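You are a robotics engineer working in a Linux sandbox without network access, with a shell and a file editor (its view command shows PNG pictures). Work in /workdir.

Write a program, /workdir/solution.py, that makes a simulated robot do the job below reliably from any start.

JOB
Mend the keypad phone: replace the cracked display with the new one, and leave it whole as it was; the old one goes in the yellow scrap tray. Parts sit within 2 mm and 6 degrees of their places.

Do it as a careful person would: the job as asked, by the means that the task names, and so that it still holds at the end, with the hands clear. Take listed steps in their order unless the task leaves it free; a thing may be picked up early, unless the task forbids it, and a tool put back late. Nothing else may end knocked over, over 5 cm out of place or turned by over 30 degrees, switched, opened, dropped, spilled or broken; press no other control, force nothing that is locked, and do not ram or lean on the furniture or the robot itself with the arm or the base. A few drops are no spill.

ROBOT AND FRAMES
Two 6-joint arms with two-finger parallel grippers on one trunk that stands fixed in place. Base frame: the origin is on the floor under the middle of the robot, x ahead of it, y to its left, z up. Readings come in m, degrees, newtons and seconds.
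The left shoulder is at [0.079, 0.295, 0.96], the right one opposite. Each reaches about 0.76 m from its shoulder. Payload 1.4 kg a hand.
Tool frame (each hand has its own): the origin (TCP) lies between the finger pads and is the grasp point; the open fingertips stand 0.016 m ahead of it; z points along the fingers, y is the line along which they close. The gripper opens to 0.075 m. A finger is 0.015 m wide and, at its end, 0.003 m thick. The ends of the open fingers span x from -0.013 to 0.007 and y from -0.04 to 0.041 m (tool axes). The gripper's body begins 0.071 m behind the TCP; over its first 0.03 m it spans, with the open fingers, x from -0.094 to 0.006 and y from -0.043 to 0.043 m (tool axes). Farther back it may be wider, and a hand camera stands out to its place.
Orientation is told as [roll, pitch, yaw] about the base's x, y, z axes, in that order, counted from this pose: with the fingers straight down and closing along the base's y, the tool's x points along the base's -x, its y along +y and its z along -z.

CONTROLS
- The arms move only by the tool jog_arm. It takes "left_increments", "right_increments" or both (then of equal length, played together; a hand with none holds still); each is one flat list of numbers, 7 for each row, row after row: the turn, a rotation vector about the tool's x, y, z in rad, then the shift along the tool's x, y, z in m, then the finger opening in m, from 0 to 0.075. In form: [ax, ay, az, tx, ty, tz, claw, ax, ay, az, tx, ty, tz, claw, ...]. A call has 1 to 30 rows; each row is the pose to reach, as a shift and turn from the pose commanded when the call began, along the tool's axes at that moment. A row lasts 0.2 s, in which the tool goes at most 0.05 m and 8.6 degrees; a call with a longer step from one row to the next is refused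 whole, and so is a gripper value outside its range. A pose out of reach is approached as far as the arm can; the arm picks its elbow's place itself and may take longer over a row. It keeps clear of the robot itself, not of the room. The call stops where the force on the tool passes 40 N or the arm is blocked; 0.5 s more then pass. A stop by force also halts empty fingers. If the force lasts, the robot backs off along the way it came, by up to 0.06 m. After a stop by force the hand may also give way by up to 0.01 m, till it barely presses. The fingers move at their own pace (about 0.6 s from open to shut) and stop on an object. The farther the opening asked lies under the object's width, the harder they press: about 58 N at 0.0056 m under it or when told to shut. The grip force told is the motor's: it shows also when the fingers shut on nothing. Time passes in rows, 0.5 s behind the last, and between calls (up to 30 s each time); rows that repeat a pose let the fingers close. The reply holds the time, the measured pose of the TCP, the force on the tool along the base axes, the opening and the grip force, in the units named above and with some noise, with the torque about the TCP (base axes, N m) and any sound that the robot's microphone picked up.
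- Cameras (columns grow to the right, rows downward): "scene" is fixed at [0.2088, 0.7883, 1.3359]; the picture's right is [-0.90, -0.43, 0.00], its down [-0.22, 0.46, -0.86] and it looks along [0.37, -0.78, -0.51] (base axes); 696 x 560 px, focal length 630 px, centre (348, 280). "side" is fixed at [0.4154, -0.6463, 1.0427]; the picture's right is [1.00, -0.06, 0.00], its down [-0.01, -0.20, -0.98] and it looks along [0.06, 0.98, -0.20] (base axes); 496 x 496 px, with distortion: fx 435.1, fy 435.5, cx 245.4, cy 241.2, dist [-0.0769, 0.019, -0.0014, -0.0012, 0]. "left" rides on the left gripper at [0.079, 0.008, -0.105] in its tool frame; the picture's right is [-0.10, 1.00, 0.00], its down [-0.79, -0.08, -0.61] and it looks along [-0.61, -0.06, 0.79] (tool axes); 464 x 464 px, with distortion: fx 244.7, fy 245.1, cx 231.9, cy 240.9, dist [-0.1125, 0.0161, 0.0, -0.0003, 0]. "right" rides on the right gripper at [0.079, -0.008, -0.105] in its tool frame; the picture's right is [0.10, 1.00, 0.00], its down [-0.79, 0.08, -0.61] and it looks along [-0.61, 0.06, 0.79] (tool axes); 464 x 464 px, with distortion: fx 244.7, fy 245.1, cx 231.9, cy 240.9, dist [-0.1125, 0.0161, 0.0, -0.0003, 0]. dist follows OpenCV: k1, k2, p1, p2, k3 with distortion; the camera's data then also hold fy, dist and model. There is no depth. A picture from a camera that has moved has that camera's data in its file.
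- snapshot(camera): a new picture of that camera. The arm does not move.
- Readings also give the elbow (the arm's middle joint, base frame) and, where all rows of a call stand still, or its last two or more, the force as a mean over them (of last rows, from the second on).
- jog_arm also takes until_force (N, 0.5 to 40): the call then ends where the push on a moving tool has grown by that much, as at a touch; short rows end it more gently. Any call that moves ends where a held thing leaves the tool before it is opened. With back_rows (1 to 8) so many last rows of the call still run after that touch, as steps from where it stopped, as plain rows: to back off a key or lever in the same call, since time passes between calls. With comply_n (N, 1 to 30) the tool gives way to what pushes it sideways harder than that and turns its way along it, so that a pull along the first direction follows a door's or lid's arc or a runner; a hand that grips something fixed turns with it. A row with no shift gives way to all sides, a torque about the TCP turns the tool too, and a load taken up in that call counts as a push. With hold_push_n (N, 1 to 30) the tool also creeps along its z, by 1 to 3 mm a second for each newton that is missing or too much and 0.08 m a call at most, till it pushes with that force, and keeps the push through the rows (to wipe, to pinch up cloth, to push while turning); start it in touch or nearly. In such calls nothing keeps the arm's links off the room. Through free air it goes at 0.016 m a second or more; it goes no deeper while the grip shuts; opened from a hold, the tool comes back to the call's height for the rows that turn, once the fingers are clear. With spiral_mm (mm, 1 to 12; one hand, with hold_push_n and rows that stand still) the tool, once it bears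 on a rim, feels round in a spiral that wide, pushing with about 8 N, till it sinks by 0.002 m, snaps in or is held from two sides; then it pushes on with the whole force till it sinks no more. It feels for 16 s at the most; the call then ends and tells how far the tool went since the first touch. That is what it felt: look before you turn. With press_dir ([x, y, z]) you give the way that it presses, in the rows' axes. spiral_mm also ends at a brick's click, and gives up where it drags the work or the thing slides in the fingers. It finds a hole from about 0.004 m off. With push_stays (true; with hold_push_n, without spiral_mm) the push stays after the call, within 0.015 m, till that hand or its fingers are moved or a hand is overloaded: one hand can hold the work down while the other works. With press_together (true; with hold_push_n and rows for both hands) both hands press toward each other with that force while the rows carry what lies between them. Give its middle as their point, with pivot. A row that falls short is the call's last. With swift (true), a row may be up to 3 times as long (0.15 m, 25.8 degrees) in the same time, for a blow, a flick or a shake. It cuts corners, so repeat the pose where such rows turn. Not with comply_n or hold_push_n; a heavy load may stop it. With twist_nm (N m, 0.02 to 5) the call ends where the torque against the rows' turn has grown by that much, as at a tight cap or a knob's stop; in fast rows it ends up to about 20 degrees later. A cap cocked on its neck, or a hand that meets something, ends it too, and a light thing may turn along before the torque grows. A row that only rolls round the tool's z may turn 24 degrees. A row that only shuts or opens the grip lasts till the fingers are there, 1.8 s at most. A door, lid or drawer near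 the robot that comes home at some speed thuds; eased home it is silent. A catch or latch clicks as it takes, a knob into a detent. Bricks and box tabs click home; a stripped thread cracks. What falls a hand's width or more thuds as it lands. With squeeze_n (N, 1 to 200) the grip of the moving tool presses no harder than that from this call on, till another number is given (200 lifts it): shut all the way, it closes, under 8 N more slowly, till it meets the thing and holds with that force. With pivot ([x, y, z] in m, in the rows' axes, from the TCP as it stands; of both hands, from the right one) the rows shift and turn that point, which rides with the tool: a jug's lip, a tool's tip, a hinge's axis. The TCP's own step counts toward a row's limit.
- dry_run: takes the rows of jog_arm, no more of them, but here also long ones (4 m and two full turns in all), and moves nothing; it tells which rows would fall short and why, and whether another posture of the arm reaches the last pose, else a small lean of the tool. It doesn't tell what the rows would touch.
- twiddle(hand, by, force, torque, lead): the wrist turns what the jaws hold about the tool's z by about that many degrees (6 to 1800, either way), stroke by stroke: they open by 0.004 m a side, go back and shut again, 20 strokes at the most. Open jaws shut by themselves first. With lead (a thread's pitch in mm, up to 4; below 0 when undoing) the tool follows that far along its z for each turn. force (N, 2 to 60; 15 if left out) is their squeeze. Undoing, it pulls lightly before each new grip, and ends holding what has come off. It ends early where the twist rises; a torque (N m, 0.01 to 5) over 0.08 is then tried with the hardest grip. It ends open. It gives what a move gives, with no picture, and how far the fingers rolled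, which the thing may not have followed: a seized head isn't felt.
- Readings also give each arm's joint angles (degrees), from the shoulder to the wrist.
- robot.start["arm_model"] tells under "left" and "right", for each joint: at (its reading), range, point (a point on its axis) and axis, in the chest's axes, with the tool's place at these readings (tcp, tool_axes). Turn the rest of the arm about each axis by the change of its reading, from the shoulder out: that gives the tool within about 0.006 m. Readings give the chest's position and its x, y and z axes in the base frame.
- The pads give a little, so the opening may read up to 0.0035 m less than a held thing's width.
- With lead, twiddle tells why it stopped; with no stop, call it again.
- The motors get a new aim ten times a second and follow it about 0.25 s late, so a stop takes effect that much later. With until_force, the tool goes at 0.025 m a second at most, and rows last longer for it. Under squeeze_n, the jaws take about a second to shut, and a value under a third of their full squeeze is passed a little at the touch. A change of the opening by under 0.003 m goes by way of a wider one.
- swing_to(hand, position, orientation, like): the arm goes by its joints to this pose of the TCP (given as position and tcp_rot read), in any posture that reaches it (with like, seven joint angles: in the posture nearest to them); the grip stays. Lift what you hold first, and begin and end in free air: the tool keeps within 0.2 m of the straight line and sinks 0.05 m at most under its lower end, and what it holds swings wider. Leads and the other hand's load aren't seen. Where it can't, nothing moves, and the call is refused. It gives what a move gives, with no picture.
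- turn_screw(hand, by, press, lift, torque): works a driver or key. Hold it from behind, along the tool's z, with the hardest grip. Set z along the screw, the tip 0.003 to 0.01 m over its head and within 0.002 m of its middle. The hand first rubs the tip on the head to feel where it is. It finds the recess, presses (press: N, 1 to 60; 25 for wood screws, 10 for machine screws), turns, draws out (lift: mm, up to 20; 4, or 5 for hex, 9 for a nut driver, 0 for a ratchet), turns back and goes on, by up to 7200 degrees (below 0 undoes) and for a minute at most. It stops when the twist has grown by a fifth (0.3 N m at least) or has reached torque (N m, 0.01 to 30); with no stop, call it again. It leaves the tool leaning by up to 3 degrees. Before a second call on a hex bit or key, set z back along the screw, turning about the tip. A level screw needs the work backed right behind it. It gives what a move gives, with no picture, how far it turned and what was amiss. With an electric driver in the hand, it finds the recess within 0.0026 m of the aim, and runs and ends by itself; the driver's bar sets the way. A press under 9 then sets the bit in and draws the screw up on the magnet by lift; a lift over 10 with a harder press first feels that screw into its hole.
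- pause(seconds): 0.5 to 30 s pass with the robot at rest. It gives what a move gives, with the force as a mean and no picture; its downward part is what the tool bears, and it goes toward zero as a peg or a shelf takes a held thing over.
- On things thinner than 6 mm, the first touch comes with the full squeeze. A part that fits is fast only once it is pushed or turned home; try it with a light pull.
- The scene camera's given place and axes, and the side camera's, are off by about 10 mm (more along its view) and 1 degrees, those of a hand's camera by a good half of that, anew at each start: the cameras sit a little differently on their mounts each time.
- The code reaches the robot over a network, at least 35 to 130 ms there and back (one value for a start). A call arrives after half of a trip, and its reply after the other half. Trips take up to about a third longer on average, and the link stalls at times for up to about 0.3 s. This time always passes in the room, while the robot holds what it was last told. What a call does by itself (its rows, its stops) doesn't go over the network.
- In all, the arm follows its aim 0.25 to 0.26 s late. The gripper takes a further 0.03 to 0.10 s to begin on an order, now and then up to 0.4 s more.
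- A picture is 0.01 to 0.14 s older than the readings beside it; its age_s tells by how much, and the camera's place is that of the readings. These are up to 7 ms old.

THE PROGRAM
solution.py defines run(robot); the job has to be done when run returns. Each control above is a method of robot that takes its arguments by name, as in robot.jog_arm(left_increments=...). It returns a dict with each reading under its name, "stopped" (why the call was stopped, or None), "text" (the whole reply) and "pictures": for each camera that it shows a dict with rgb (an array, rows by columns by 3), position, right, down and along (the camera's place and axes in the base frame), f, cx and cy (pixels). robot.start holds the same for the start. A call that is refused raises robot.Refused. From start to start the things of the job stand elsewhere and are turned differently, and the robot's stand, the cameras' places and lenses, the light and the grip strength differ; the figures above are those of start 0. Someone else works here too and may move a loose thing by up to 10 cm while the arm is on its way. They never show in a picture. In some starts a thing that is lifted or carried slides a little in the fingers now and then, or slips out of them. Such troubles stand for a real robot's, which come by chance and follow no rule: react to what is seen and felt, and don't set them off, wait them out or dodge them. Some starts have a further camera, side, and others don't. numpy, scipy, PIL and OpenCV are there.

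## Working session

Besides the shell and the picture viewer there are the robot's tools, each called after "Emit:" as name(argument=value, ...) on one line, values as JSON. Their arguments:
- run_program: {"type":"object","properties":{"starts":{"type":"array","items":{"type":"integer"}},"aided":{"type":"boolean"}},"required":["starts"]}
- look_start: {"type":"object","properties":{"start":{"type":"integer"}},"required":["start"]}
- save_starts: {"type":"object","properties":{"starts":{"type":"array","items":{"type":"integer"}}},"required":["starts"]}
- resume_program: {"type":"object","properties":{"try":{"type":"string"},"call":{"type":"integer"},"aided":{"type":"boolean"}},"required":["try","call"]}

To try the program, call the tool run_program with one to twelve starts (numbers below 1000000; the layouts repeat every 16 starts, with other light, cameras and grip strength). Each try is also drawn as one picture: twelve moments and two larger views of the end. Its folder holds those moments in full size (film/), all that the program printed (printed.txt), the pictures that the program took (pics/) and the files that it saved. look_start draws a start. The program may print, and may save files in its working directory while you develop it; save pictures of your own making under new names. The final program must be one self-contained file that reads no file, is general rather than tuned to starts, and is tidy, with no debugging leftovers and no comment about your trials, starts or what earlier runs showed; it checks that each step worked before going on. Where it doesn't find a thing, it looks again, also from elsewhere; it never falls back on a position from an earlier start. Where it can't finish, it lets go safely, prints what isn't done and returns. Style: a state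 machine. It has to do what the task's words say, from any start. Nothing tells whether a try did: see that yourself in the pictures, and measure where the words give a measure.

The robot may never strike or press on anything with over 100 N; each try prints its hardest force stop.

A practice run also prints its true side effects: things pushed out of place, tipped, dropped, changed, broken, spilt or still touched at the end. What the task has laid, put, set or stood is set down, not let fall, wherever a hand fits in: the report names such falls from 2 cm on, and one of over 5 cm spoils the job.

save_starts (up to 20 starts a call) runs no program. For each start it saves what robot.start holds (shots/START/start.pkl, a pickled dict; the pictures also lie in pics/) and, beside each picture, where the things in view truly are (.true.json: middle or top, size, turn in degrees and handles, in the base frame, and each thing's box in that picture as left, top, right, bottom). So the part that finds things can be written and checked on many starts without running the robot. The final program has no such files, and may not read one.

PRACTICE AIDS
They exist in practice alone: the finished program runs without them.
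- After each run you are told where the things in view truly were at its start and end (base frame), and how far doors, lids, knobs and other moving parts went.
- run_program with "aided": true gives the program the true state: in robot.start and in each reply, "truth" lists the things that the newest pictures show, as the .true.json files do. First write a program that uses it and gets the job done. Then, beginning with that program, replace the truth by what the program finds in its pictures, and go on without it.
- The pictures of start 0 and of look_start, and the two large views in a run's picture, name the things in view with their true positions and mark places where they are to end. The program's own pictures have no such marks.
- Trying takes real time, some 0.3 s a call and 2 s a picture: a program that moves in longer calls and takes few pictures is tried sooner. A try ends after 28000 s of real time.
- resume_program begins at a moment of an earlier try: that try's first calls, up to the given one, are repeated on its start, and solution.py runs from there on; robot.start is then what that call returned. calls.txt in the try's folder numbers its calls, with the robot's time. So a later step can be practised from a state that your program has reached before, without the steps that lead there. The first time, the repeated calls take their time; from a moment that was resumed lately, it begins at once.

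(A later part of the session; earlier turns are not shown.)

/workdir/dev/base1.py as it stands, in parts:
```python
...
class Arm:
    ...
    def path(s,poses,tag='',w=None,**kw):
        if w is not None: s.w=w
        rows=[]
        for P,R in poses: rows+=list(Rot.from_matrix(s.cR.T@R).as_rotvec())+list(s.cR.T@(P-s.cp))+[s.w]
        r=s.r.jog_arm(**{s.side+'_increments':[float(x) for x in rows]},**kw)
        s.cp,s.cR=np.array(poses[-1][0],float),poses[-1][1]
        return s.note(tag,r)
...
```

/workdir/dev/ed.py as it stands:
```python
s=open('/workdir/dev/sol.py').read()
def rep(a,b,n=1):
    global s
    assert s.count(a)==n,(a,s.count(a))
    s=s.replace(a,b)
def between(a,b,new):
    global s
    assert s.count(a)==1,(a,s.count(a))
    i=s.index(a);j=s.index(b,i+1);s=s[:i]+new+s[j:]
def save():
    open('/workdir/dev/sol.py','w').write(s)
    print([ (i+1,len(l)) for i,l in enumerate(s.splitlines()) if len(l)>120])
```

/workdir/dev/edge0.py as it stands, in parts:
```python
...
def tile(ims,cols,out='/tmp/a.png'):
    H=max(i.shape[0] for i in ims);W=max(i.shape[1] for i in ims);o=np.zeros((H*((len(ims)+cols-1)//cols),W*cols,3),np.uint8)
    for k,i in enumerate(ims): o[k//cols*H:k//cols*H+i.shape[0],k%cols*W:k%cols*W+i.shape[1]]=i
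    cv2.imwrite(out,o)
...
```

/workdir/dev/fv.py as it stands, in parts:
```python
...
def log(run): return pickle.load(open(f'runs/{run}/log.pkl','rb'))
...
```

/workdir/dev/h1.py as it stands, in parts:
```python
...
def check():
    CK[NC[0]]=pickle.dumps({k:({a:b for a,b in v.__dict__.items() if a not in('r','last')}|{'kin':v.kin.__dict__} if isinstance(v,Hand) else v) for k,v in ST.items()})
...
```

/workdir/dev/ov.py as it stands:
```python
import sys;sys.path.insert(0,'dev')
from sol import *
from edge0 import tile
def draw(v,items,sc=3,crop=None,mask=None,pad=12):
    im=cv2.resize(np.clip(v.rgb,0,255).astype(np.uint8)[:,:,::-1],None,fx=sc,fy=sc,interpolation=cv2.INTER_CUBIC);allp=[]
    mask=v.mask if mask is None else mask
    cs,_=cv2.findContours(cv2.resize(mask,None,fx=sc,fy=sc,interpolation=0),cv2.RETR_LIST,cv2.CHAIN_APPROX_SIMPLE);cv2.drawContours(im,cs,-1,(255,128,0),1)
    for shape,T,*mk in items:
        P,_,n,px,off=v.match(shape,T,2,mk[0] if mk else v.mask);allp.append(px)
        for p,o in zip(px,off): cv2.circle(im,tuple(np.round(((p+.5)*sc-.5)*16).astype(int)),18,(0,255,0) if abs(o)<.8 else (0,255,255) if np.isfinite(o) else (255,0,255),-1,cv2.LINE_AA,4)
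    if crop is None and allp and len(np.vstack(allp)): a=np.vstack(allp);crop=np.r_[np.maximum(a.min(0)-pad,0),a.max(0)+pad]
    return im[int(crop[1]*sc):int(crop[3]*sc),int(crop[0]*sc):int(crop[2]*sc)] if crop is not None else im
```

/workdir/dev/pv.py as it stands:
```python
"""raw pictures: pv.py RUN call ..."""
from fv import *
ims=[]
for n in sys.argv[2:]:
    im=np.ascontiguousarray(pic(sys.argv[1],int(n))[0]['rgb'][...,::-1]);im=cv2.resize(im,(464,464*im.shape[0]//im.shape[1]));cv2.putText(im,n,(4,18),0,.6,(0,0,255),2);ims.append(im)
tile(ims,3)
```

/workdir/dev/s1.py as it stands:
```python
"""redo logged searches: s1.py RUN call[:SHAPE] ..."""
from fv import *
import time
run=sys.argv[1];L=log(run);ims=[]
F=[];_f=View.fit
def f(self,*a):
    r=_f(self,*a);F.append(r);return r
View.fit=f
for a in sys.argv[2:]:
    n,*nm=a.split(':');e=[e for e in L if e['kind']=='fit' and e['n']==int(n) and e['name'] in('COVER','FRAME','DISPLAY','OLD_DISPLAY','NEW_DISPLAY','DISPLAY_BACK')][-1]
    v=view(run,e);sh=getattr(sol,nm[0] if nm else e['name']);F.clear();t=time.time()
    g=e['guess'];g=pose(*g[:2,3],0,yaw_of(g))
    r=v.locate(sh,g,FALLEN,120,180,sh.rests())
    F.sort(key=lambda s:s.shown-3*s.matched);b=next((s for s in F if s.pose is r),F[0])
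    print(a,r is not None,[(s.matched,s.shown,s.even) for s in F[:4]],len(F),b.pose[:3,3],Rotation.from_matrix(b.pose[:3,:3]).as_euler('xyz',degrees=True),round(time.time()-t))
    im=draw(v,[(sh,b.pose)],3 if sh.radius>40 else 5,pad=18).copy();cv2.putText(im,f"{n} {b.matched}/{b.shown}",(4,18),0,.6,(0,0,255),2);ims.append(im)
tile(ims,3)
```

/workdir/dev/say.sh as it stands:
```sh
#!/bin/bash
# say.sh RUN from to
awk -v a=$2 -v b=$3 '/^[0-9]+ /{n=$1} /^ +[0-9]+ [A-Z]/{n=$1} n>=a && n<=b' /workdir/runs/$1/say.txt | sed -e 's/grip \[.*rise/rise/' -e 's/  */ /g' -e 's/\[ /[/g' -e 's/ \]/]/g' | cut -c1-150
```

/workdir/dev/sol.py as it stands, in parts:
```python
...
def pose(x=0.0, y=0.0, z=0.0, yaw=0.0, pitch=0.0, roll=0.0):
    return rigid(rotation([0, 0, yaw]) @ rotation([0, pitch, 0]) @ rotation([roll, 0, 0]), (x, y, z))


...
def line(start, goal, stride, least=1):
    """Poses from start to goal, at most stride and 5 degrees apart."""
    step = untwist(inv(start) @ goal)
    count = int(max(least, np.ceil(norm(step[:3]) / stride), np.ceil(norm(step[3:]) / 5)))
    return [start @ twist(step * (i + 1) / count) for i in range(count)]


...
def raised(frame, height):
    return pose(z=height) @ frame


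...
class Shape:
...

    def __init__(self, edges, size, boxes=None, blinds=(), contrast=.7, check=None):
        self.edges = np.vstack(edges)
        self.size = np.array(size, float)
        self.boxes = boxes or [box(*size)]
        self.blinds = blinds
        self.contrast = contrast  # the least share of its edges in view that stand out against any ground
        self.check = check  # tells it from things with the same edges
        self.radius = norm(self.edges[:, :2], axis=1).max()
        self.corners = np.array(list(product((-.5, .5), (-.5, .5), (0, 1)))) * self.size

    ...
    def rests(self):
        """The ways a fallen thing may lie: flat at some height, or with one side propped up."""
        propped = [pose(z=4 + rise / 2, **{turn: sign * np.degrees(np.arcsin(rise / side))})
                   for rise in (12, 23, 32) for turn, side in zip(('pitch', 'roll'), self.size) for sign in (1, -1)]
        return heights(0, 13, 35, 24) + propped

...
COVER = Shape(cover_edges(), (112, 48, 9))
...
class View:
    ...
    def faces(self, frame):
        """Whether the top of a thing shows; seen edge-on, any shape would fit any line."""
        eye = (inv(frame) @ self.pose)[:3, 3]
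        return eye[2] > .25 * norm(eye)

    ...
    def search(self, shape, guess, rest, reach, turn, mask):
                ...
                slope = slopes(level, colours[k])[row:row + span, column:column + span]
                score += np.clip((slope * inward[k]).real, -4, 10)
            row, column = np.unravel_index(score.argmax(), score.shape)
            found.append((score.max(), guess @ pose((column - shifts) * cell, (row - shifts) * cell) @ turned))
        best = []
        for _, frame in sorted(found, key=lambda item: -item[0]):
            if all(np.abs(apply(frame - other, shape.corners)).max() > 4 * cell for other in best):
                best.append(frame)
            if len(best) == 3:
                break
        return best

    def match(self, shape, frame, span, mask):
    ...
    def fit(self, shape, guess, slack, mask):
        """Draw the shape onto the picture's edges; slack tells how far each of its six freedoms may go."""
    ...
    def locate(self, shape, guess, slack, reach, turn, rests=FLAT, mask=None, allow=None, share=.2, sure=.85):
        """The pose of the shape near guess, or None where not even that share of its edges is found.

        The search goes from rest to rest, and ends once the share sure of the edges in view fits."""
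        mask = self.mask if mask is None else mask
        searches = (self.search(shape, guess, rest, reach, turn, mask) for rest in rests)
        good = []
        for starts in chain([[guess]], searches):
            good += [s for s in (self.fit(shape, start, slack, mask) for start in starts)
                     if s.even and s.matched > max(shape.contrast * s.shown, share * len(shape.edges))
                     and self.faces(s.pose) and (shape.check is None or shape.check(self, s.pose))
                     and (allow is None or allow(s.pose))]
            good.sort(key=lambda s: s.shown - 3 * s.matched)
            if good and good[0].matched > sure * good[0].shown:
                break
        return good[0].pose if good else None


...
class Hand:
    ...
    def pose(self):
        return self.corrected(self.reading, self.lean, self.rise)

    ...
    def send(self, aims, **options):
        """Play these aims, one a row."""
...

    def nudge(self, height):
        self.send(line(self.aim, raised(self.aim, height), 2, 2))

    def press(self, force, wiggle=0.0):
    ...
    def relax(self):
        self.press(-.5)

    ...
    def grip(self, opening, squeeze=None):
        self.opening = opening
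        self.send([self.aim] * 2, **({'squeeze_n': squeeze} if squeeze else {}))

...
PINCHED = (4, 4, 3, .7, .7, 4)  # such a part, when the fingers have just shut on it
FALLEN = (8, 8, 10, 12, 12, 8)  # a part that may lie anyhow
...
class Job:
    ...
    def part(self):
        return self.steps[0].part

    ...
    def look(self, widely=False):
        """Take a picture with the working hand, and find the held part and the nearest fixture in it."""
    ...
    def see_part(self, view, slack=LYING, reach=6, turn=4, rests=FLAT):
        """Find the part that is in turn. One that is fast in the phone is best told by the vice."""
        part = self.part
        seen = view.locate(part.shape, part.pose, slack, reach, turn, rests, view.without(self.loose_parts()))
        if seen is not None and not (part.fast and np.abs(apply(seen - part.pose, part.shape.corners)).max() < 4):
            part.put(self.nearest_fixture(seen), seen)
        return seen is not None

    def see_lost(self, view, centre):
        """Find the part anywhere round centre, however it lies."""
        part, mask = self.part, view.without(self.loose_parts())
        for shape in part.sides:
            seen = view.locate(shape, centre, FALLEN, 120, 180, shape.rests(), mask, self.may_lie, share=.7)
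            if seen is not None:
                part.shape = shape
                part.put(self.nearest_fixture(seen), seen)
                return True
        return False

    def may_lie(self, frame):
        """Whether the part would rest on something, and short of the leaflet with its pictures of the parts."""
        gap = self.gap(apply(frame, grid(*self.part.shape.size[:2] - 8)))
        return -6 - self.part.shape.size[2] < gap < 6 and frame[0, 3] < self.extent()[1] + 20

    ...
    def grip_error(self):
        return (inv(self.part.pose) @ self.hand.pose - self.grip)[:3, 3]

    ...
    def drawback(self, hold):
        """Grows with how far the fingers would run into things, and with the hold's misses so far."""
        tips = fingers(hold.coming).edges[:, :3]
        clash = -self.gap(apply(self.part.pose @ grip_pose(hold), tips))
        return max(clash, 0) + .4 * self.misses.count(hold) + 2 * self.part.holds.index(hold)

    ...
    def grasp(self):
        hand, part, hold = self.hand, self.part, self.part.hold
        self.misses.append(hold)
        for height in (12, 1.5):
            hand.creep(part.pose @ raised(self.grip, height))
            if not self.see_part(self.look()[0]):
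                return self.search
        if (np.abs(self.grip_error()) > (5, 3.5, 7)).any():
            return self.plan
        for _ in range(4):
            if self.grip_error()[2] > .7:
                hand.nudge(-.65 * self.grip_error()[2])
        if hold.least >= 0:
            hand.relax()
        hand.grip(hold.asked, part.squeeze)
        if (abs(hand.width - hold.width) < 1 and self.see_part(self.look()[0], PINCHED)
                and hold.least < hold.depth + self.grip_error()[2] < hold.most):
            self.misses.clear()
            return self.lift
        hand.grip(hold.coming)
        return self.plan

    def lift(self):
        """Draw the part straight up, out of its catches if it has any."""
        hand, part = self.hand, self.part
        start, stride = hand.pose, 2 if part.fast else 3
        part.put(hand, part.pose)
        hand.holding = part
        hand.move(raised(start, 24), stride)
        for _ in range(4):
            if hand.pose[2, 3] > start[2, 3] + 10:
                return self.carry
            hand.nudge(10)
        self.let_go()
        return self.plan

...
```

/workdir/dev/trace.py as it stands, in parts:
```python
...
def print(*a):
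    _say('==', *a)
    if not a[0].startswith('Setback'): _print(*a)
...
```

```bash
cd /workdir && n=$(grep -n 'FOUND  phone \[0, 0, 37' runs/032_start44/say.txt | cut -d: -f1); tail -n +$n runs/032_start44/say.txt | sed -n 14,42p | sed 's/np.float64//g; s/grip \[.*rise/rise/; s/  */ /g' | cut -c1-170; echo; n=$(grep -n 'FOUND BACK' runs/032_start39/say.txt | head -1 | cut -d: -f1); tail -n +$n runs/032_start39/say.txt | sed -n 1,24p | sed 's/np.float64//g; s/grip \[.*rise/rise/; s/  */ /g' | cut -c1-170; grep -h 'BACK reach 6 FAIL' runs/032_start42/say.txt runs/032_start39/say.txt
```

```text
 hand in part [17.8 -0.2 15.9 -0.2 -0.1 0. ] rise -0.7 lean [-1.2 3.3 -0. ]
79 l grasp.creep t 156.8 [457.7 144. 41.7 -1.2 -0.5 1. ] err [-0.3 0.4 0.7] lag [ 1.9 -0.4 6.4] F [-0.4, 0.2, 1.7] w 53.1 el 78
 80 VICE reach 8 OK 112/112 x1 d [ 0.2 0.5 -0.4 -0. 0.1 0. ] 0.1
 80 FRAME reach 6 OK 175/182 x1 d [ 0.1 -0.1 -0.1 0.1 -0.3 -0.1] 0.1
 hand in part [17.4 0.2 5.3 -0.2 0.2 0.2] rise -0.3 lean [-1.1 3.1 -0. ]
81 l grasp.nudge t 158.0 [457.8 144. 40.4 -1.1 -0.7 1. ] lag [ 2. -0.4 6.2] F [-1.0, -0.6, 0.9] w 53.1 el 78
82 l grasp.nudge t 159.0 [457.8 144. 40.4 -1.1 -0.7 1. ] lag [ 2. -0.4 6.7] F [-1.4, 0.6, 1.5] w 53.1 el 78
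83 l grasp.nudge t 160.0 [457.9 144. 39. -1.1 -0.7 1. ] lag [ 2.1 -0.4 5.9] F [-1.0, -0.1, 1.1] w 53.1 el 78
84 l relax.press t 161.0 [457.6 144.1 39.3 -1. -0.6 1. ] lag [-0.8 0.5 -1. ] F [-2.3, 0.6, 0.7] w 53.1 el 78
85 l grasp.grip t 162.6 [458. 144.7 39.4 -1. -0.7 1.1] lag [-0.4 1.1 -0.9] F [-3.3, 1.5, 0.4] w 39.4 el 78
 86 VICE reach 8 OK 114/114 x1 d [-0.4 0.2 0.5 0.1 0.1 0. ] 0.0
 86 FRAME reach 6 OK 151/159 x1 d [ 0.2 -0. -0.2 0.1 -0.3 0.3] 0.0
 hand in part [17.5 0.1 2.1 -0.3 0.4 -0.1] rise -0.8 lean [-1.2 3. -0. ]
== lift display frame
87 l lift.move t 165.0 [455.8 144.6 59.4 -0.9 -0.2 1. ] err [-1.9 0.3 -3.2] lag [-3.7 0.9 -8.9] F [1.5, -1.4, -1.9] w 39.4 el 76
== carry display frame
 !! 88 jog_arm [] stopped in row 9 (left hand): the held thing left the tool; the commanded pose is now the measured one
89 swing [409.3 285.4 808.1] [ 0.8 -2.8 -2.3] -> [409.5 285.3 808.3] [0.8, -2.9, -2.4] 168.2
89 l carry.travel t 168.2 [410.3 285.5 52.5 -0.4 0.1 -2.4] err [ 45.4 -108.6 4.5] lag [ 0.2 -0.1 0.2] F [-0.9, -0.2, -0.4] w 27.4 el 101
== Setback: the arm stopped: stopped in row 9 (left hand): the held thing left the tool; the commanded pose is now the measured one.
== recover display frame
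90 l still_holds.grip t 169.2 [410.3 285.5 52.5 -0.4 0.1 -2.4] lag [ 0.2 -0.1 0.2] F [0.0, 0.9, 0.6] w 27.4 el 101
== search display frame
91 l search.travel t 170.3 [392.2 286.9 89.5 0. -0. -0.3] err [-0.6 0.8 -0.5] lag [ 2.1 -0.5 -2.8] F [4.3, 1.0, -1.5] w 27.4 el 104
92 l search.grip t 171.7 [391.3 287.4 89.5 0.2 -0. 0.1] lag [ 1.2 0. -2.8] F [2.5, -0.1, 0.4] w 74.9 el 104
 93 RIBBED_MAT reach 35 OK 104/113 x4 d [-0.4 -2.7 2.6 0.5 0.2 0. ] 0.4
 93 FRAME reach 120 OK 149/149 x4 d [ 38.4 -64.3 2.9 -2.3 -4.6 6.7] 1.8
== FOUND phone [-10, 77, 3, -2, -5, 4]
== plan display frame

== FOUND BACK phone [32, -76, 6, 2, -1, 164]
== plan cracked display
 hold 0 [0.0, 2.0] left [ 0. 0. 2.2 0. -4. 180. ] stop ('scrap tray', array([-78.4, 87. , 0. , 0. , 0. , 38.4]))
== approach cracked display
96 swing [454.5 5.4 841.1] [ -1.7 -21.1 0.7] -> [455.8 4.4 842.5] [-1.9, -21.3, 0.8] 199.0
97 l approach.travel t 200.8 [468.2 70.3 71.8 -2.6 -2.8 -18.9] err [-1.1 0.7 0.8] lag [ 0.1 -0.6 4. ] F [0.2, -1.0, -0.1] w 41.3 el 59
 98 VICE reach 35 OK 152/154 x1 d [ 1.2 -4.9 3.4 -3.2 1.7 -0. ] 0.0
 98 DISPLAY_BACK reach 25 OK 88/88 x2 d [ 4. -7.1 -5.7 -0.7 0.2 -0.1] 0.1
 hand in part [ 1.6 7.5 64.7 2.6 -4.5 179.9] rise -2.0 lean [1. 2.7 0. ]
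== grasp cracked display
99 l grasp.creep t 204.8 [472. 74.7 15. -1.5 -3.3 -18.9] err [ 1.4 -0.9 0.6] lag [ 3.2 -2.4 6.8] F [1.0, 0.1, 1.9] w 41.3 el 63
 100 VICE reach 8 OK 97/100 x1 d [-0.5 -0.6 -0.6 -0.1 -0.5 -0.1] 0.0
 100 DISPLAY_BACK reach 6 FAIL 88/88 x2 d [-0.7 -0.2 -1.3 -1.1 0.5 0.1] 0.1
== search cracked display
101 l travel.move t 206.8 [469.9 75.9 58.6 -1.4 -2.1 -19. ] err [-2.3 0.5 -4.4] lag [ -3.5 1.9 -10.7] F [1.7, -2.2, -1.5] w 41.3 el 59
102 l search.travel t 208.4 [449.1 75.3 88.5 -0.2 -10. -0.1] err [-0.7 0.2 -1.5] lag [-1.4 1.6 -4.5] F [5.2, -2.4, -0.6] w 41.3 el 80
103 l search.grip t 209.6 [448.5 75.5 88.2 -0.2 -9.8 0.1] lag [-1.9 1.7 -4.8] F [0.3, 0.0, -0.6] w 74.7 el 80
 104 VICE reach 35 OK 127/127 x1 d [-1.2 -1.3 2.4 0.5 0.4 -0.1] 0.0
 104 OLD_DISPLAY reach 120 FAIL 67/118 uneven x49 d [ 27.6 -76.2 12.6 -3.6 39.3 -146.8] 15.9
 104 DISPLAY_BACK reach 120 OK 88/88 x1 d [-0.6 2. -0.8 -0.3 -0.4 0.1] 0.0
== FOUND BACK phone [31, -69, -1, 0, 0, 164]
== plan cracked display
 hold 0 [0.4, (7.8)] left [ 0. 0. 2.2 0. -4. 180. ] stop ('spares mat', array([-84.5, 40.3, 0. , 0. , 0. , 140.6]))
== approach cracked display
      75 DISPLAY_BACK reach 6 FAIL 88/88 x2 d [ 0.3  0.   0.6  0.2 -0.4  0.1] 0.1
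      84 DISPLAY_BACK reach 6 FAIL 88/88 x2 d [-0.2 -0.   0.3  0.2  0.1  0. ] 0.1
      93 DISPLAY_BACK reach 6 FAIL 88/88 x2 d [ 0.1 -0.   0.3 -0.  -0.   0.1] 0.1
      105 DISPLAY_BACK reach 6 FAIL 88/88 x2 d [-0.1  0.1  0.3  0.4  0.   0.2] 0.1
      114 DISPLAY_BACK reach 6 FAIL 88/88 x2 d [ 0.2  0.   0.4  0.   0.  -0.1] 0.1
      123 DISPLAY_BACK reach 6 FAIL 88/88 x2 d [-0.1 -0.   0.3 -0.1  0.1 -0.1] 0.1
      138 DISPLAY_BACK reach 6 FAIL 57/57 x3 d [-0.5  0.1 -0.3  0.   0.   0. ] 0.1
      152 DISPLAY_BACK reach 6 FAIL 57/57 x3 d [ 0.3  0.1 -0.1  0.1  0.   0. ] 0.1
      100 DISPLAY_BACK reach 6 FAIL 88/88 x2 d [-0.7 -0.2 -1.3 -1.1  0.5  0.1] 0.1
      109 DISPLAY_BACK reach 6 FAIL 88/88 x2 d [-0.2 -0.2  0.3  0.2 -0.2 -0.1] 0.1
      118 DISPLAY_BACK reach 6 FAIL 88/88 x2 d [-0.4 -0.1 -0.   0.1  0.2  0.1] 0.1
      127 DISPLAY_BACK reach 6 FAIL 88/88 x2 d [-0.4 -0.1 -0.1  0.4  0.1 -0.1] 0.1
      136 DISPLAY_BACK reach 6 FAIL 88/88 x2 d [-0.2 -0.1  0.2 -0.   0.1  0. ] 0.1
      145 DISPLAY_BACK reach 6 FAIL 88/88 x2 d [-0.4 -0.1 -0.1  0.   0.   0.1] 0.1
      154 DISPLAY_BACK reach 6 FAIL 88/88 x2 d [-0.2 -0.1  0.2  0.1 -0.   0.1] 0.1
      163 DISPLAY_BACK reach 6 FAIL 88/88 x2 d [-0.2 -0.2  0.   0.1 -0.1  0.1] 0.1
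```

```bash
cd /workdir && dev/say.sh 032_start43 26 62 | sed 's/np.float64//g' | cut -c1-170; echo ------; dev/say.sh 032_start46 26 44 | sed 's/np.float64//g' | cut -c1-170
```

```text
 26 RIBBED_MAT reach 35 OK 148/188 x22 d [-16.8 -4.4 -1.5 0.1 -0.6 0.2] 1.2
 26 COVER reach 120 OK 141/142 x4 d [5.3 -116.3 20.6 -47.6 -0.4 12.3] 0.9
== FOUND phone [-8, 40, 21, -48, 0, 0]
== plan cover
 hold 1 [(7.6), 2.0] left [-18. 0. 4.5 0. 0. 0.] stop None
== ALT
== approach cover
27 swing [507.5 299.1 848.1] [1.2 -2.4 0.2] -> [507.3 298.8 847.5] [1.2, -2.3, 0.1] 42.8
28 l approach.travel t 45.9 [466.7 187.8 69.6 -47.4 -0.6 -2.] err [-0.5 -1. -1.4] lag [1.7 0.5 3.4] F [2.3, 0.0, 0.1] w 15.0 el 80
 29 VICE reach 35 FAIL 35/37 x22 d [-4.6 5. -5.8 0.7 -0.3 0.1] 2.3
 29 VICE reach 120 FAIL 29/42 x10 d [-4.9 9.6 -3. -1.6 -1. 0.3] 1.6
 29 COVER reach 25 OK 107/108 x1 d [1.4 0.8 -3.6 0.1 -0.3 -0.6] 0.0
 hand in part [-18.7 -35. 39.4 0.2 0.4 0.2] rise -1.5 lean [-1. 2.9 -0.]
== grasp cover
30 l grasp.creep t 52.7 [466.5 195. 28.2 -47.5 -0.5 -1.8] err [-2.2 -0.5 -0.2] lag [-2.1 -0.5 3.9] F [-2.3, -1.0, 1.5] w 15.0 el 81
 31 VICE reach 8 FAIL 27/28 x8 d [-5. 5.6 -6.3 0.4 -0. -0.3] 0.3
 31 COVER reach 6 OK 78/81 x1 d [-0.3 0.9 0.2 -0.2 0.2 0.3] 0.0
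 hand in part [-19.7 -0.9 16.2 0.1 0.2 0.1] rise -1.5 lean [-1. 2.9 -0.]
32 l grasp.creep t 55.3 [466.4 189.9 19.1 -47.6 -0.3 -1.9] err [-2. 1.3 -1.8] lag [0.9 1.5 3.5] F [-1.6, 0.4, 1.5] w 15.0 el 81
 33 VICE reach 8 FAIL 24/26 x8 d [-5.3 2.6 -6.3 0.1 -0.3 -0.6] 0.5
 33 COVER reach 6 OK 73/73 x1 d [-0.4 -1.6 -1.8 0.5 -0. 0.1] 0.0
 hand in part [-19.5 4.3 8.1 -0.4 0.4 0.1] rise -1.5 lean [-1. 2.9 -0.]
== plan cover
 hold 1 [(11.1), 2.4] left [-18. 0. 4.5 0. 0. 0.] stop None
== ALT
== approach cover
34 swing [466.2 201.7 770.8] [-47.2 -3.3 -1.9] -> [466.1 201.8 771.4] [-47.3, -3.3, -1.8] 57.2
35 l travel.move t 58.6 [464.8 190.9 60.6 -47.6 0.2 -1.8] err [-1.6 0.1 -2.4] lag [-3.7 -0. -7.8] F [0.6, -0.1, -1.0] w 15.0 el 80
36 l approach.travel t 59.4 [468.6 184.4 70. -47.1 -0.6 -1.7] err [0.8 -0.6 -1.] lag [0.3 0.4 -3.] F [5.1, 1.9, -1.7] w 15.0 el 80
 37 VICE reach 35 FAIL 35/36 x22 d [-4.7 4.3 -4.9 0.8 -0.3 0.1] 1.3
 37 VICE reach 120 FAIL 34/35 x10 d [-4.7 4.2 -5.2 0.9 -0.2 0.2] 2.3
 37 COVER reach 25 OK 109/113 x1 d [0.8 -0.5 1.3 -0. -0.2 -0.4] 0.0
 hand in part [-17. -36.4 37.3 0.1 0.3 0.5] rise -1.5 lean [-1. 2.9 -0.]
== grasp cover
38 l grasp.creep t 66.7 [466.2 193. 27.7 -47.1 -0.7 -2.] err [-2.4 -1.5 -1.4] lag [-1. -1.3 3.4] F [-3.2, -1.4, 1.7] w 15.0 el 81
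 39 VICE reach 8 FAIL 37/38 x9 d [-4.6 5.8 -6. 0.6 -0.3 0.4] 0.7
 39 COVER reach 6 OK 78/79 x1 d [-0.1 2. 0.3 -0.4 0.1 0.3] 0.1
 hand in part [-20.1 -1.5 14.7 0.5 0.3 -0.1] rise -1.5 lean [-1. 2.9 -0.]
40 l grasp.creep t 69.4 [469. 188.7 20.4 -47.5 -1. -1.7] err [0.4 0.4 -0.4] lag [2.1 0.5 4.4] F [-1.0, 0.1, 1.2] w 15.0 el 81
 41 VICE reach 8 FAIL 32/33 x9 d [-5.1 3.2 -6.1 0.6 -0.3 -0.] 0.8
 41 COVER reach 6 OK 75/77 x1 d [-0.5 -1.5 -1.4 0.4 0.1 -0.] 0.1
 hand in part [-17.1 2.5 7.7 -0.3 -0.3 -0.1] rise -1.5 lean [-1. 2.9 -0.]
42 l grasp.nudge t 70.9 [468.4 188.8 18. -47.6 -0.8 -1.7] lag [1.5 0.5 4.1] F [-2.1, -0.8, 1.9] w 15.0 el 81
43 l grasp.nudge t 72.0 [468.5 189. 17.9 -47.6 -0.8 -1.6] lag [1.5 0.7 4.8] F [-2.6, 0.4, 1.7] w 15.0 el 81
44 l grasp.nudge t 73.0 [468.1 189. 16.3 -47.6 -0.7 -1.6] lag [1.2 0.7 4.1] F [-1.7, -1.0, 1.8] w 15.0 el 81
45 l grasp.grip t 78.8 [468.3 187. 19.1 -48.2 -0.6 -1.4] lag [1.3 -1.2 6.9] F [0.2, 0.5, 2.2] w 26.0 el 81
 46 VICE reach 8 FAIL 22/22 x10 d [-5.2 5.3 -5.5 0.1 -0.2 -1.] 0.5
 46 COVER reach 6 FAIL 50/76 x3 d [-0. 0.3 2.1 -0.7 -0.7 -3.4] 0.1
47 l grasp.grip t 80.7 [467.5 186.9 17.4 -48.4 -0.5 -1.6] lag [0.6 -1.3 5.2] F [-3.8, -0.9, 1.6] w 15.4 el 81
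== plan cover
 hold 1 [(11.0), 2.8] left [-18. 0. 4.5 0. 0. 0.] stop None
== ALT
== approach cover
48 swing [467.2 198.1 768.9] [-48.1 -3.5 -1.6] -> [467.6 198. 769.4] [-48.1, -3.5, -1.6] 82.1
49 l travel.move t 83.5 [465.5 187.3 60.8 -48.4 0.1 -1.6] err [-2.4 0.4 -2.2] lag [-4.5 0.4 -7.6] F [-1.0, 0.2, -1.5] w 15.4 el 80
50 l approach.travel t 84.3 [467.1 185.5 69.1 -47.3 -0.2 -1.5] err [-0.9 0.3 -1.9] lag [-2.2 1.2 -6.7] F [4.5, 0.9, -2.2] w 15.4 el 80
 51 VICE reach 35 FAIL 35/36 x22 d [-4.9 4.4 -4.7 0.7 -0.5 0.2] 2.0
 51 VICE reach 120 FAIL 35/36 x10 d [-4.9 4.2 -5. 0.9 -0.4 0.2] 2.2
 51 COVER reach 25 OK 106/107 x1 d [0.3 -0.6 1.3 0.2 -0.2 -0.5] 0.0
 hand in part [-18.1 -34.7 37.3 -0.1 0.4 1.] rise -1.5 lean [-1. 2.9 -0.]
== grasp cover
52 l grasp.creep t 91.2 [465.7 194. 27.5 -47. -0.5 -2.] err [-2.6 -0.7 -1.8] lag [-1.6 -0.6 2.8] F [-4.3, -1.3, 2.3] w 15.4 el 81
 53 VICE reach 8 FAIL 36/37 x8 d [-4.7 5.8 -6.1 0.8 -0.3 0.6] 0.4
 53 COVER reach 6 OK 77/79 x1 d [0. 2.2 0.2 -0.5 0.1 0.4] 0.0
 hand in part [-20.6 -1.1 14.8 0.5 0.4 0.] rise -1.5 lean [-1. 2.9 -0.]
54 l grasp.creep t 93.8 [467. 190. 20. -47.4 -0.4 -1.5] err [-1.4 1.4 -0.8] lag [0. 1.5 3.8] F [-5.4, 0.0, 1.6] w 15.4 el 81
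 55 VICE reach 8 FAIL 22/23 x9 d [-5.1 2.6 -6.6 0.2 0. -0.6] 0.6
 55 COVER reach 6 OK 73/75 x1 d [-0.2 -1.6 -1.6 0.4 0. -0.1] 0.0
 hand in part [-18.9 3.4 8.4 -0.1 0.1 0.6] rise -1.5 lean [-1. 2.9 -0.]
56 l grasp.nudge t 95.5 [467.1 189.5 17.8 -47.4 -0.4 -1.6] lag [0.1 1. 4.2] F [-2.5, -1.0, 1.5] w 15.4 el 81
57 l grasp.nudge t 96.5 [467.1 189.8 16.6 -47.4 -0.3 -1.6] lag [0.1 1.3 4.1] F [-2.6, -0.4, 1.7] w 15.3 el 81
58 l grasp.nudge t 97.5 [467.1 189.8 16.4 -47.4 -0.3 -1.6] lag [0.1 1.3 4.7] F [-3.6, -0.3, 1.5] w 15.3 el 81
59 l grasp.nudge t 98.5 [467.1 189.8 16.5 -47.4 -0.3 -1.6] lag [0.1 1.3 5.5] F [-2.4, -0.7, 1.9] w 15.3 el 81
60 l grasp.grip t 104.3 [467. 187.9 18.1 -47.9 -0.1 -1.4] lag [-0. -0.6 7.1] F [-0.6, 0.9, 3.6] w 24.9 el 81
61 l grasp.grip t 106.4 [467.6 187.6 15.8 -48.2 -0.4 -1.3] lag [0.6 -0.8 4.7] F [6.0, 2.2, -0.7] w 15.3 el 81
== plan cover
 hold 1 [(11.0), 3.2] left [-18. 0. 4.5 0. 0. 0.] stop None
== ALT
== approach cover
62 swing [467.3 198.8 767.3] [-48. -3.4 -1.3] -> [466.5 198.8 767.1] [-48.1, -3.3, -1.3] 107.7
------
26 l search.grip t 57.5 [459.2 465.3 89.9 -0. 0.1 0.3] lag [2.1 -1.8 2.5] F [-3.9, -1.5, -0.4] w 75.0 el 62
 27 RIBBED_MAT reach 35 OK 178/183 x1 d [-3.1 4.3 0.7 0.6 -0.1 0.2] 0.0
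 27 COVER reach 120 FAIL 53/142 uneven x49 d [3.3 15.2 -0.7 4.5 0.9 8.5] 18.4
28 l search.travel t 75.9 [456.9 285. 85.8 0.2 0.6 -0.1] err [-2.5 0.3 -4.2] lag [-1.3 0.9 -1.8] F [-3.8, 1.6, -1.1] w 75.0 el 76
29 l search.grip t 76.9 [456.9 284.7 86. 0.2 0.6 -0.1] lag [-1.3 0.6 -1.6] F [-0.8, 0.9, -0.8] w 75.0 el 76
 30 VICE reach 35 OK 76/83 x4 d [-5.2 -3.6 -1.6 -0.9 1. -0.4] 0.3
 30 COVER reach 120 OK 102/117 x4 d [11.5 -56. 19.8 46.1 4.5 167.2] 1.3
== FOUND phone [-8, 33, 20, 46, 4, 179]
== plan cover
 hold 1 [(8.4), 2.0] left [-18. 0. 4.5 0. 0. 180.] stop ('ribbed mat', array([-77.3, -67.1, 0. , 0. , 0. , -70.3]))
== ALT
== approach cover
31 swing [457.3 284.4 842.5] [1. 0.6 -0.1] -> [457.4 285.1 842.5] [0.9, 0.5, 0.0] 87.0
32 l approach.travel t 89.8 [497.1 233.1 70.4 -45.7 -4.5 -3.5] err [-0.7 -0.4 -0.6] lag [0.2 -1.2 1.6] F [-5.6, -2.3, 0.8] w 15.1 el 58
 33 VICE reach 35 FAIL 41/44 x22 d [5.4 2.7 1.5 -0.7 -1.5 0.9] 1.7
 33 VICE reach 120 FAIL 41/44 x10 d [5.4 2.7 1.5 -0.7 -1.5 0.9] 2.0
 33 COVER reach 25 OK 115/134 x1 d [-2.4 0.4 5.8 3. 0.9 0.6] 0.1
 hand in part [-19.2 34.2 29. 3.4 0.9 179.5] rise 1.0 lean [0.1 -1. -0.]
== grasp cover
34 l grasp.creep t 96.8 [501.9 246.9 38.1 -48.9 -5.5 -2.7] err [2.2 0.2 1.5] lag [2.1 0.1 4.9] F [1.5, 0.2, 2.0] w 15.1 el 56
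 35 VICE reach 8 FAIL 26/27 x10 d [4.6 2.9 1.6 -0.6 -1.4 1.] 0.5
 35 COVER reach 6 OK 104/125 x3 d [0.9 0.1 0.1 1.5 -0.1 0.3] 0.1
 hand in part [-21.4 0.8 17.8 1.8 -0.4 179.] rise 1.0 lean [0.1 -1. -0.]
36 l grasp.creep t 99.9 [500.7 241.5 30.7 -50.2 -4.8 -2.2] err [1.5 2.5 1.2] lag [4. 2.8 6.9] F [-0.4, -0.1, 2.2] w 15.1 el 56
 37 VICE reach 8 FAIL 24/25 x9 d [4. 1.5 1.4 -0.8 -1.4 0.7] 0.5
 37 COVER reach 6 OK 99/120 x3 d [0.5 1. -1.3 1.5 -0.6 0.2] 0.1
 hand in part [-20.1 -2. 10.6 2. -0.9 179.5] rise 1.0 lean [0.1 -1. -0.]
38 l grasp.nudge t 101.6 [500.9 241.3 30.1 -50.3 -4.8 -2.2] lag [4.2 2.7 10.2] F [-2.7, 1.0, 2.5] w 15.1 el 56
39 l grasp.nudge t 102.5 [501.1 241.1 30.1 -50.4 -4.8 -2.1] lag [4.4 2.5 13.6] F [-0.5, 1.0, 4.9] w 15.1 el 56
40 l grasp.nudge t 103.5 [501.1 241.2 29.7 -50.8 -4.7 -1.9] lag [4.4 2.5 16.5] F [-3.5, 0.4, 5.6] w 15.1 el 56
41 l grasp.nudge t 104.5 [501.3 241.2 29.2 -51.1 -4.7 -1.8] lag [4.6 2.6 19.2] F [-4.8, 0.2, 5.1] w 15.1 el 56
42 l grasp.grip t 106.1 [501.7 241.5 31.6 -51.4 -4.8 -1.5] lag [5. 2.8 21.5] F [2.3, -0.2, -0.6] w 33.0 el 56
43 l grasp.grip t 107.8 [501.2 241.3 31.7 -51.3 -4.9 -1.8] lag [4.5 2.7 21.7] F [-3.3, -2.0, 0.9] w 14.9 el 56
== plan cover
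 hold 1 [(6.8), 2.4] left [-18. 0. 4.5 0. 0. 180.] stop ('ribbed mat', array([-77.3, -67.1, 0. , 0. , 0. , -70.3]))
== ALT
== approach cover
44 swing [500.9 253. 780.1] [-51.3 -3.9 -1.8] -> [501.3 253.5 780.3] [-51.3, -3.9, -1.8] 117.8
```

```bash
cd /workdir && grep snapshot runs/032_start43/calls.txt | awk '{print $1}' | head -16 | tr '\n' ' '; grep snapshot runs/032_start46/calls.txt | awk '{print $1}' | head -16 | tr '\n' ' '
```

```text
7 10 12 14 19 26 29 31 33 37 39 41 46 51 53 55 7 9 11 16 24 27 30 33 35 37 47 49 51 61 63 65 
```

```bash
cd /workdir && python3 dev/fv.py 032_start43 41 46 && cp /tmp/a.png /tmp/b.png && python3 dev/fv.py 032_start46 30 33 37
```

```text
(no output)
```

View /tmp/b.png

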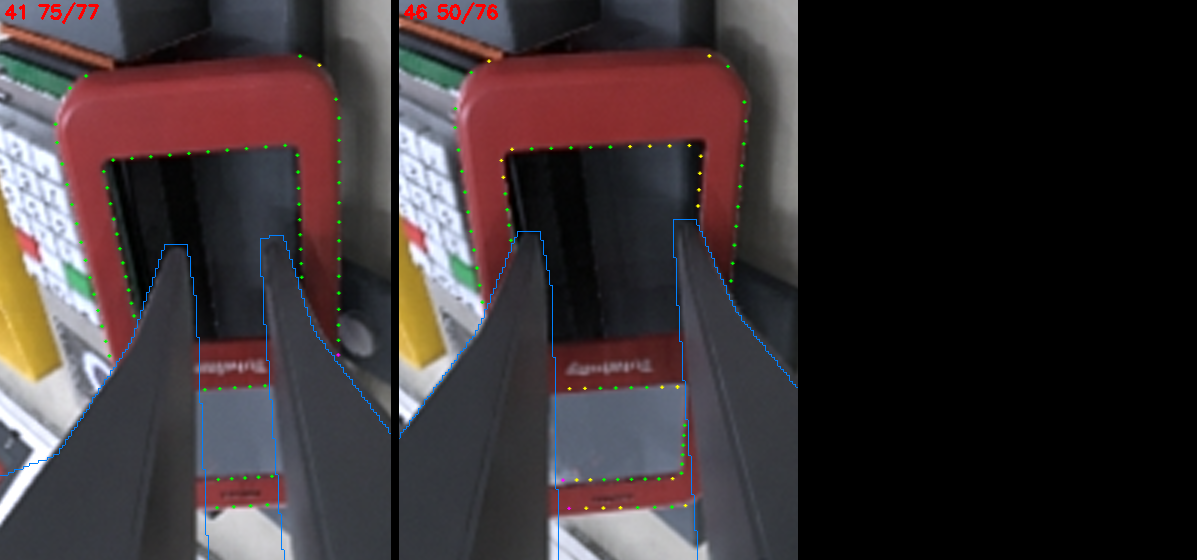

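View /tmp/a.png

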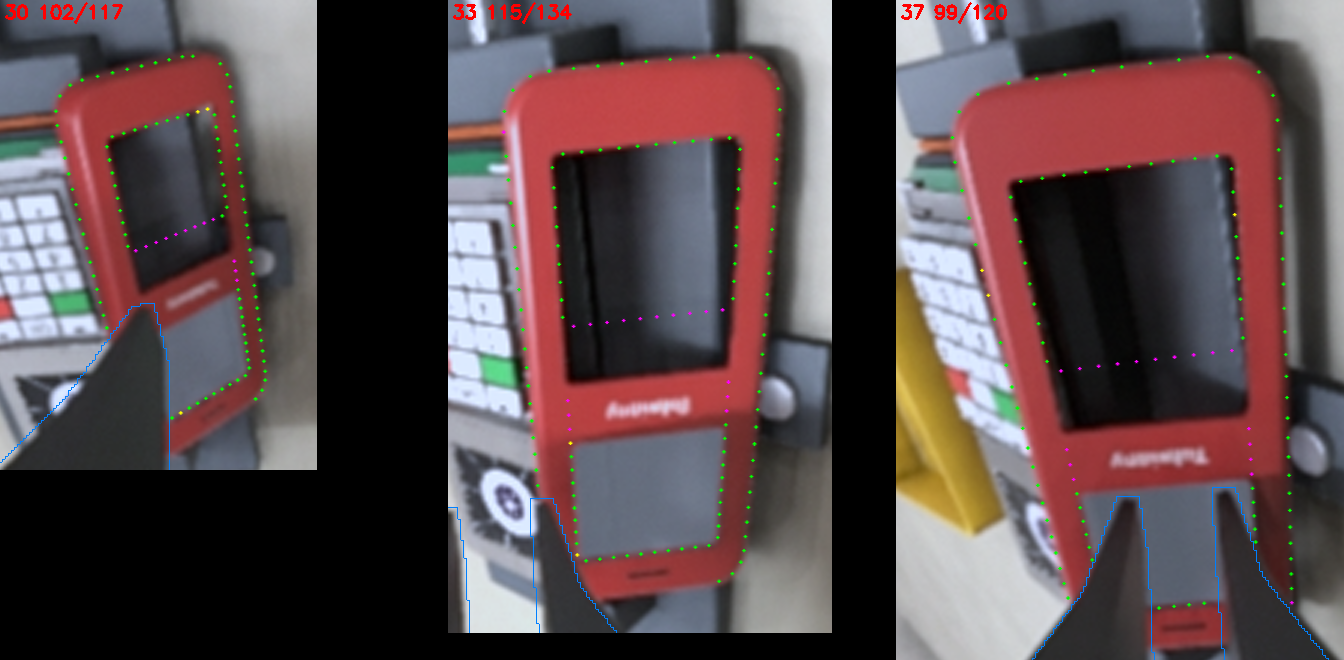

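```bash
cd /workdir && python3 - <<'E'
import sys; sys.path.insert(0,'dev')
from ed import *
rep('''            if len(best) == 3:
                break
        return best
''','''            if len(best) == 3:
                break
        return best + [frame @ pose(yaw=180) for frame in best if turn == 180]
''')
rep('''                     and self.faces(s.pose) and (shape.check is None or shape.check(self, s.pose))
                     and (allow is None or allow(s.pose))]
''','''                     and self.faces(s.pose) and (allow is None or allow(s.pose))]
''')
rep('''        for shape in part.sides:
            seen = view.locate(shape, centre, FALLEN, 120, 180, shape.rests(), mask, self.may_lie, share=.7)
''','''        for shape in part.sides:
            seen = view.locate(shape, centre, FALLEN, 120, 180, shape.rests(), mask, share=.7, sure=.9,
                               allow=lambda frame: shape.check(view, frame) and self.may_lie(frame))
''')
rep("contrast=.7, check=None):","contrast=.7, check=lambda view, frame: True):")
rep("+ .4 * self.misses.count(hold)","+ 1.1 * self.misses.count(hold)")
rep('''    def nudge(self, height):
        self.send(line(self.aim, raised(self.aim, height), 2, 2))
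''','''    def nudge(self, shift):
        self.send(line(self.aim, pose(*shift) @ self.aim, 2, 2))
''')
rep("            hand.nudge(10)\n","            hand.nudge((0, 0, 10))\n")
between("        if (np.abs(self.grip_error()) > (5, 3.5, 7)).any():","    def lift(self):",'''        if (np.abs(self.grip_error()) > (5, max(3.5, abs(hold.coming - hold.width) / 2 - 1), 7)).any():
            return self.plan
        for _ in range(4):
            if self.grip_error()[2] > .7:
                hand.nudge(-.65 * self.grip_error()[2] * part.pose[:3, 2])
        if hold.least >= 0:
            hand.relax()
        hand.grip(hold.asked, part.squeeze)
        if abs(hand.width - hold.width) < (1 if hold is part.holds[0] else 2.5):
            view, _ = self.look()
            if ((self.see_part(view, PINCHED) or self.see_part(view, FALLEN))
                    and hold.least < hold.depth + self.grip_error()[2] < hold.most):
                self.misses.clear()
                return self.lift
        hand.grip(hold.coming)
        return self.plan

''')
save()
E
grep -n "def grasp" -A28 dev/sol.py; cat dev/ed.py; python3 dev/s1.py 032_start46 30; python3 dev/pv.py 032_start45 $(grep snapshot runs/032_start45/calls.txt | awk '{print $1}' | tail -5 | tr '\n' ' ')
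```

```text
[]
1079:    def grasp(self):
1080-        hand, part, hold = self.hand, self.part, self.part.hold
1081-        self.misses.append(hold)
1082-        for height in (12, 1.5):
1083-            hand.creep(part.pose @ raised(self.grip, height))
1084-            if not self.see_part(self.look()[0]):
1085-                return self.search
1086-        if (np.abs(self.grip_error()) > (5, max(3.5, abs(hold.coming - hold.width) / 2 - 1), 7)).any():
1087-            return self.plan
1088-        for _ in range(4):
1089-            if self.grip_error()[2] > .7:
1090-                hand.nudge(-.65 * self.grip_error()[2] * part.pose[:3, 2])
1091-        if hold.least >= 0:
1092-            hand.relax()
1093-        hand.grip(hold.asked, part.squeeze)
1094-        if abs(hand.width - hold.width) < (1 if hold is part.holds[0] else 2.5):
1095-            view, _ = self.look()
1096-            if ((self.see_part(view, PINCHED) or self.see_part(view, FALLEN))
1097-                    and hold.least < hold.depth + self.grip_error()[2] < hold.most):
1098-                self.misses.clear()
1099-                return self.lift
1100-        hand.grip(hold.coming)
1101-        return self.plan
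1102-
1103-    def lift(self):
1104-        """Draw the part straight up, out of its catches if it has any."""
1105-        hand, part = self.hand, self.part
1106-        start, stride = hand.pose, 2 if part.fast else 3
1107-        part.put(hand, part.pose)
s=open('/workdir/dev/sol.py').read()
def rep(a,b,n=1):
    global s
    assert s.count(a)==n,(a,s.count(a))
    s=s.replace(a,b)
def between(a,b,new):
    global s
    assert s.count(a)==1,(a,s.count(a))
    i=s.index(a);j=s.index(b,i+1);s=s[:i]+new+s[j:]
def save():
    open('/workdir/dev/sol.py','w').write(s)
    print([ (i+1,len(l)) for i,l in enumerate(s.splitlines()) if len(l)>120])
30 True [(102, 117, True), (100, 117, True), (98, 116, True), (76, 118, False)] 7 [479.9 231.3  19.8] [ 46.1   4.5 176.6] 1
```

View /tmp/a.png

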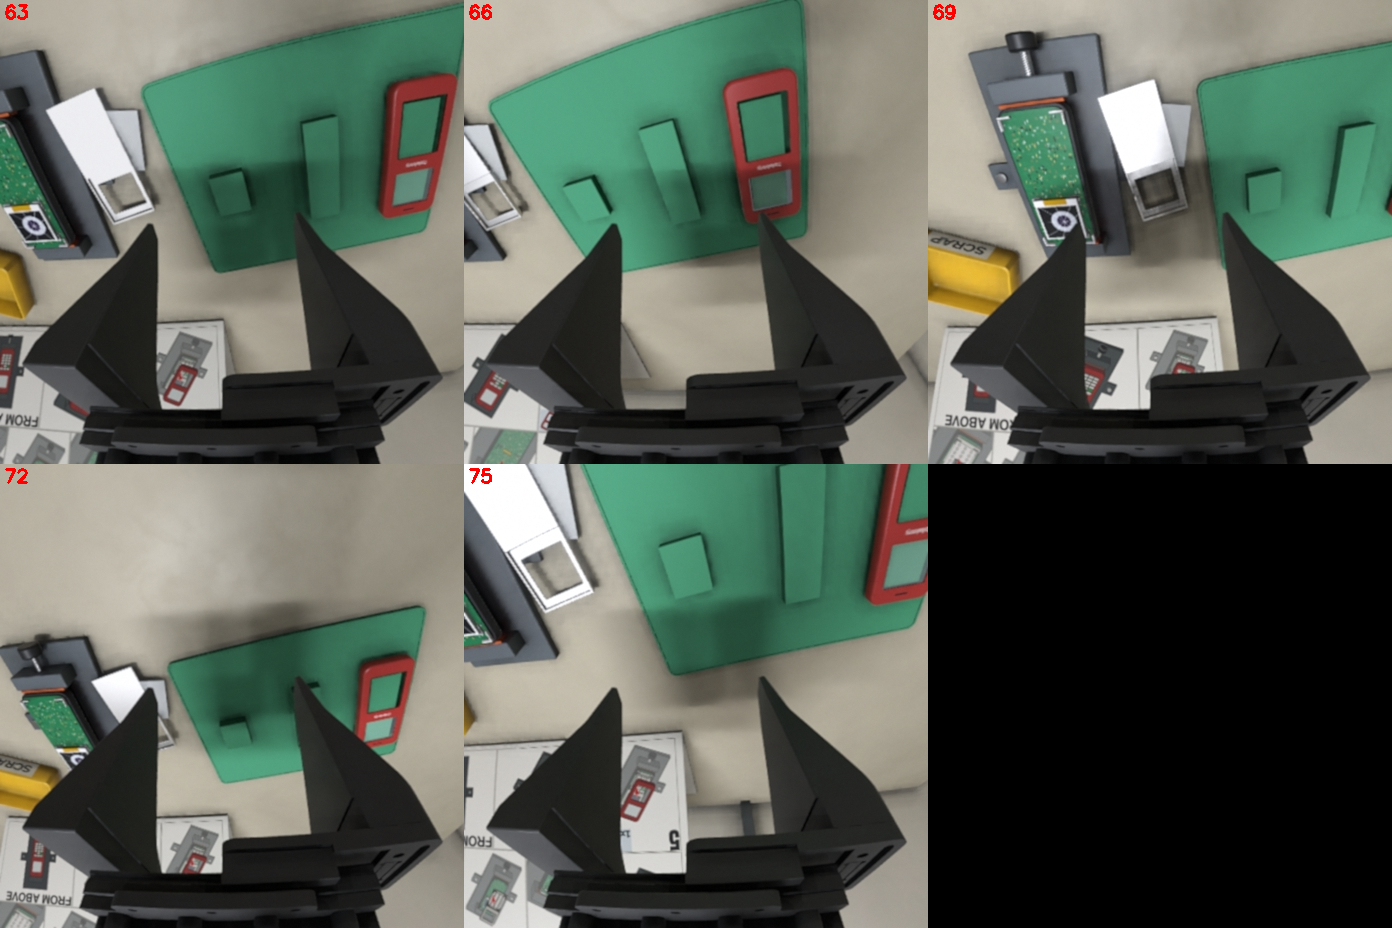

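```bash
cd /workdir && cat > /tmp/c.py <<'E'
import sys; sys.path.insert(0,'/workdir/dev')
from fv import *
run='032_start46';L=log(run);ims=[]
for n in (30,33,37):
    e=[e for e in L if e['kind']=='fit' and e['n']==n and e['name']=='COVER'][-1];v=view(run,e)
    for k in (0,180):
        s=v.fit(COVER,e['pose']@pose(yaw=k),FALLEN,v.mask);print(n,k,s.matched,s.shown,s.even)
        if k:ims.append(draw(v,[(COVER,s.pose)],3,pad=18))
tile(ims,3)
E
python3 /tmp/c.py
```

```text
30 0 102 117 True
30 180 119 120 True
33 0 116 134 True
33 180 131 133 True
37 0 100 119 True
37 180 113 116 True
```

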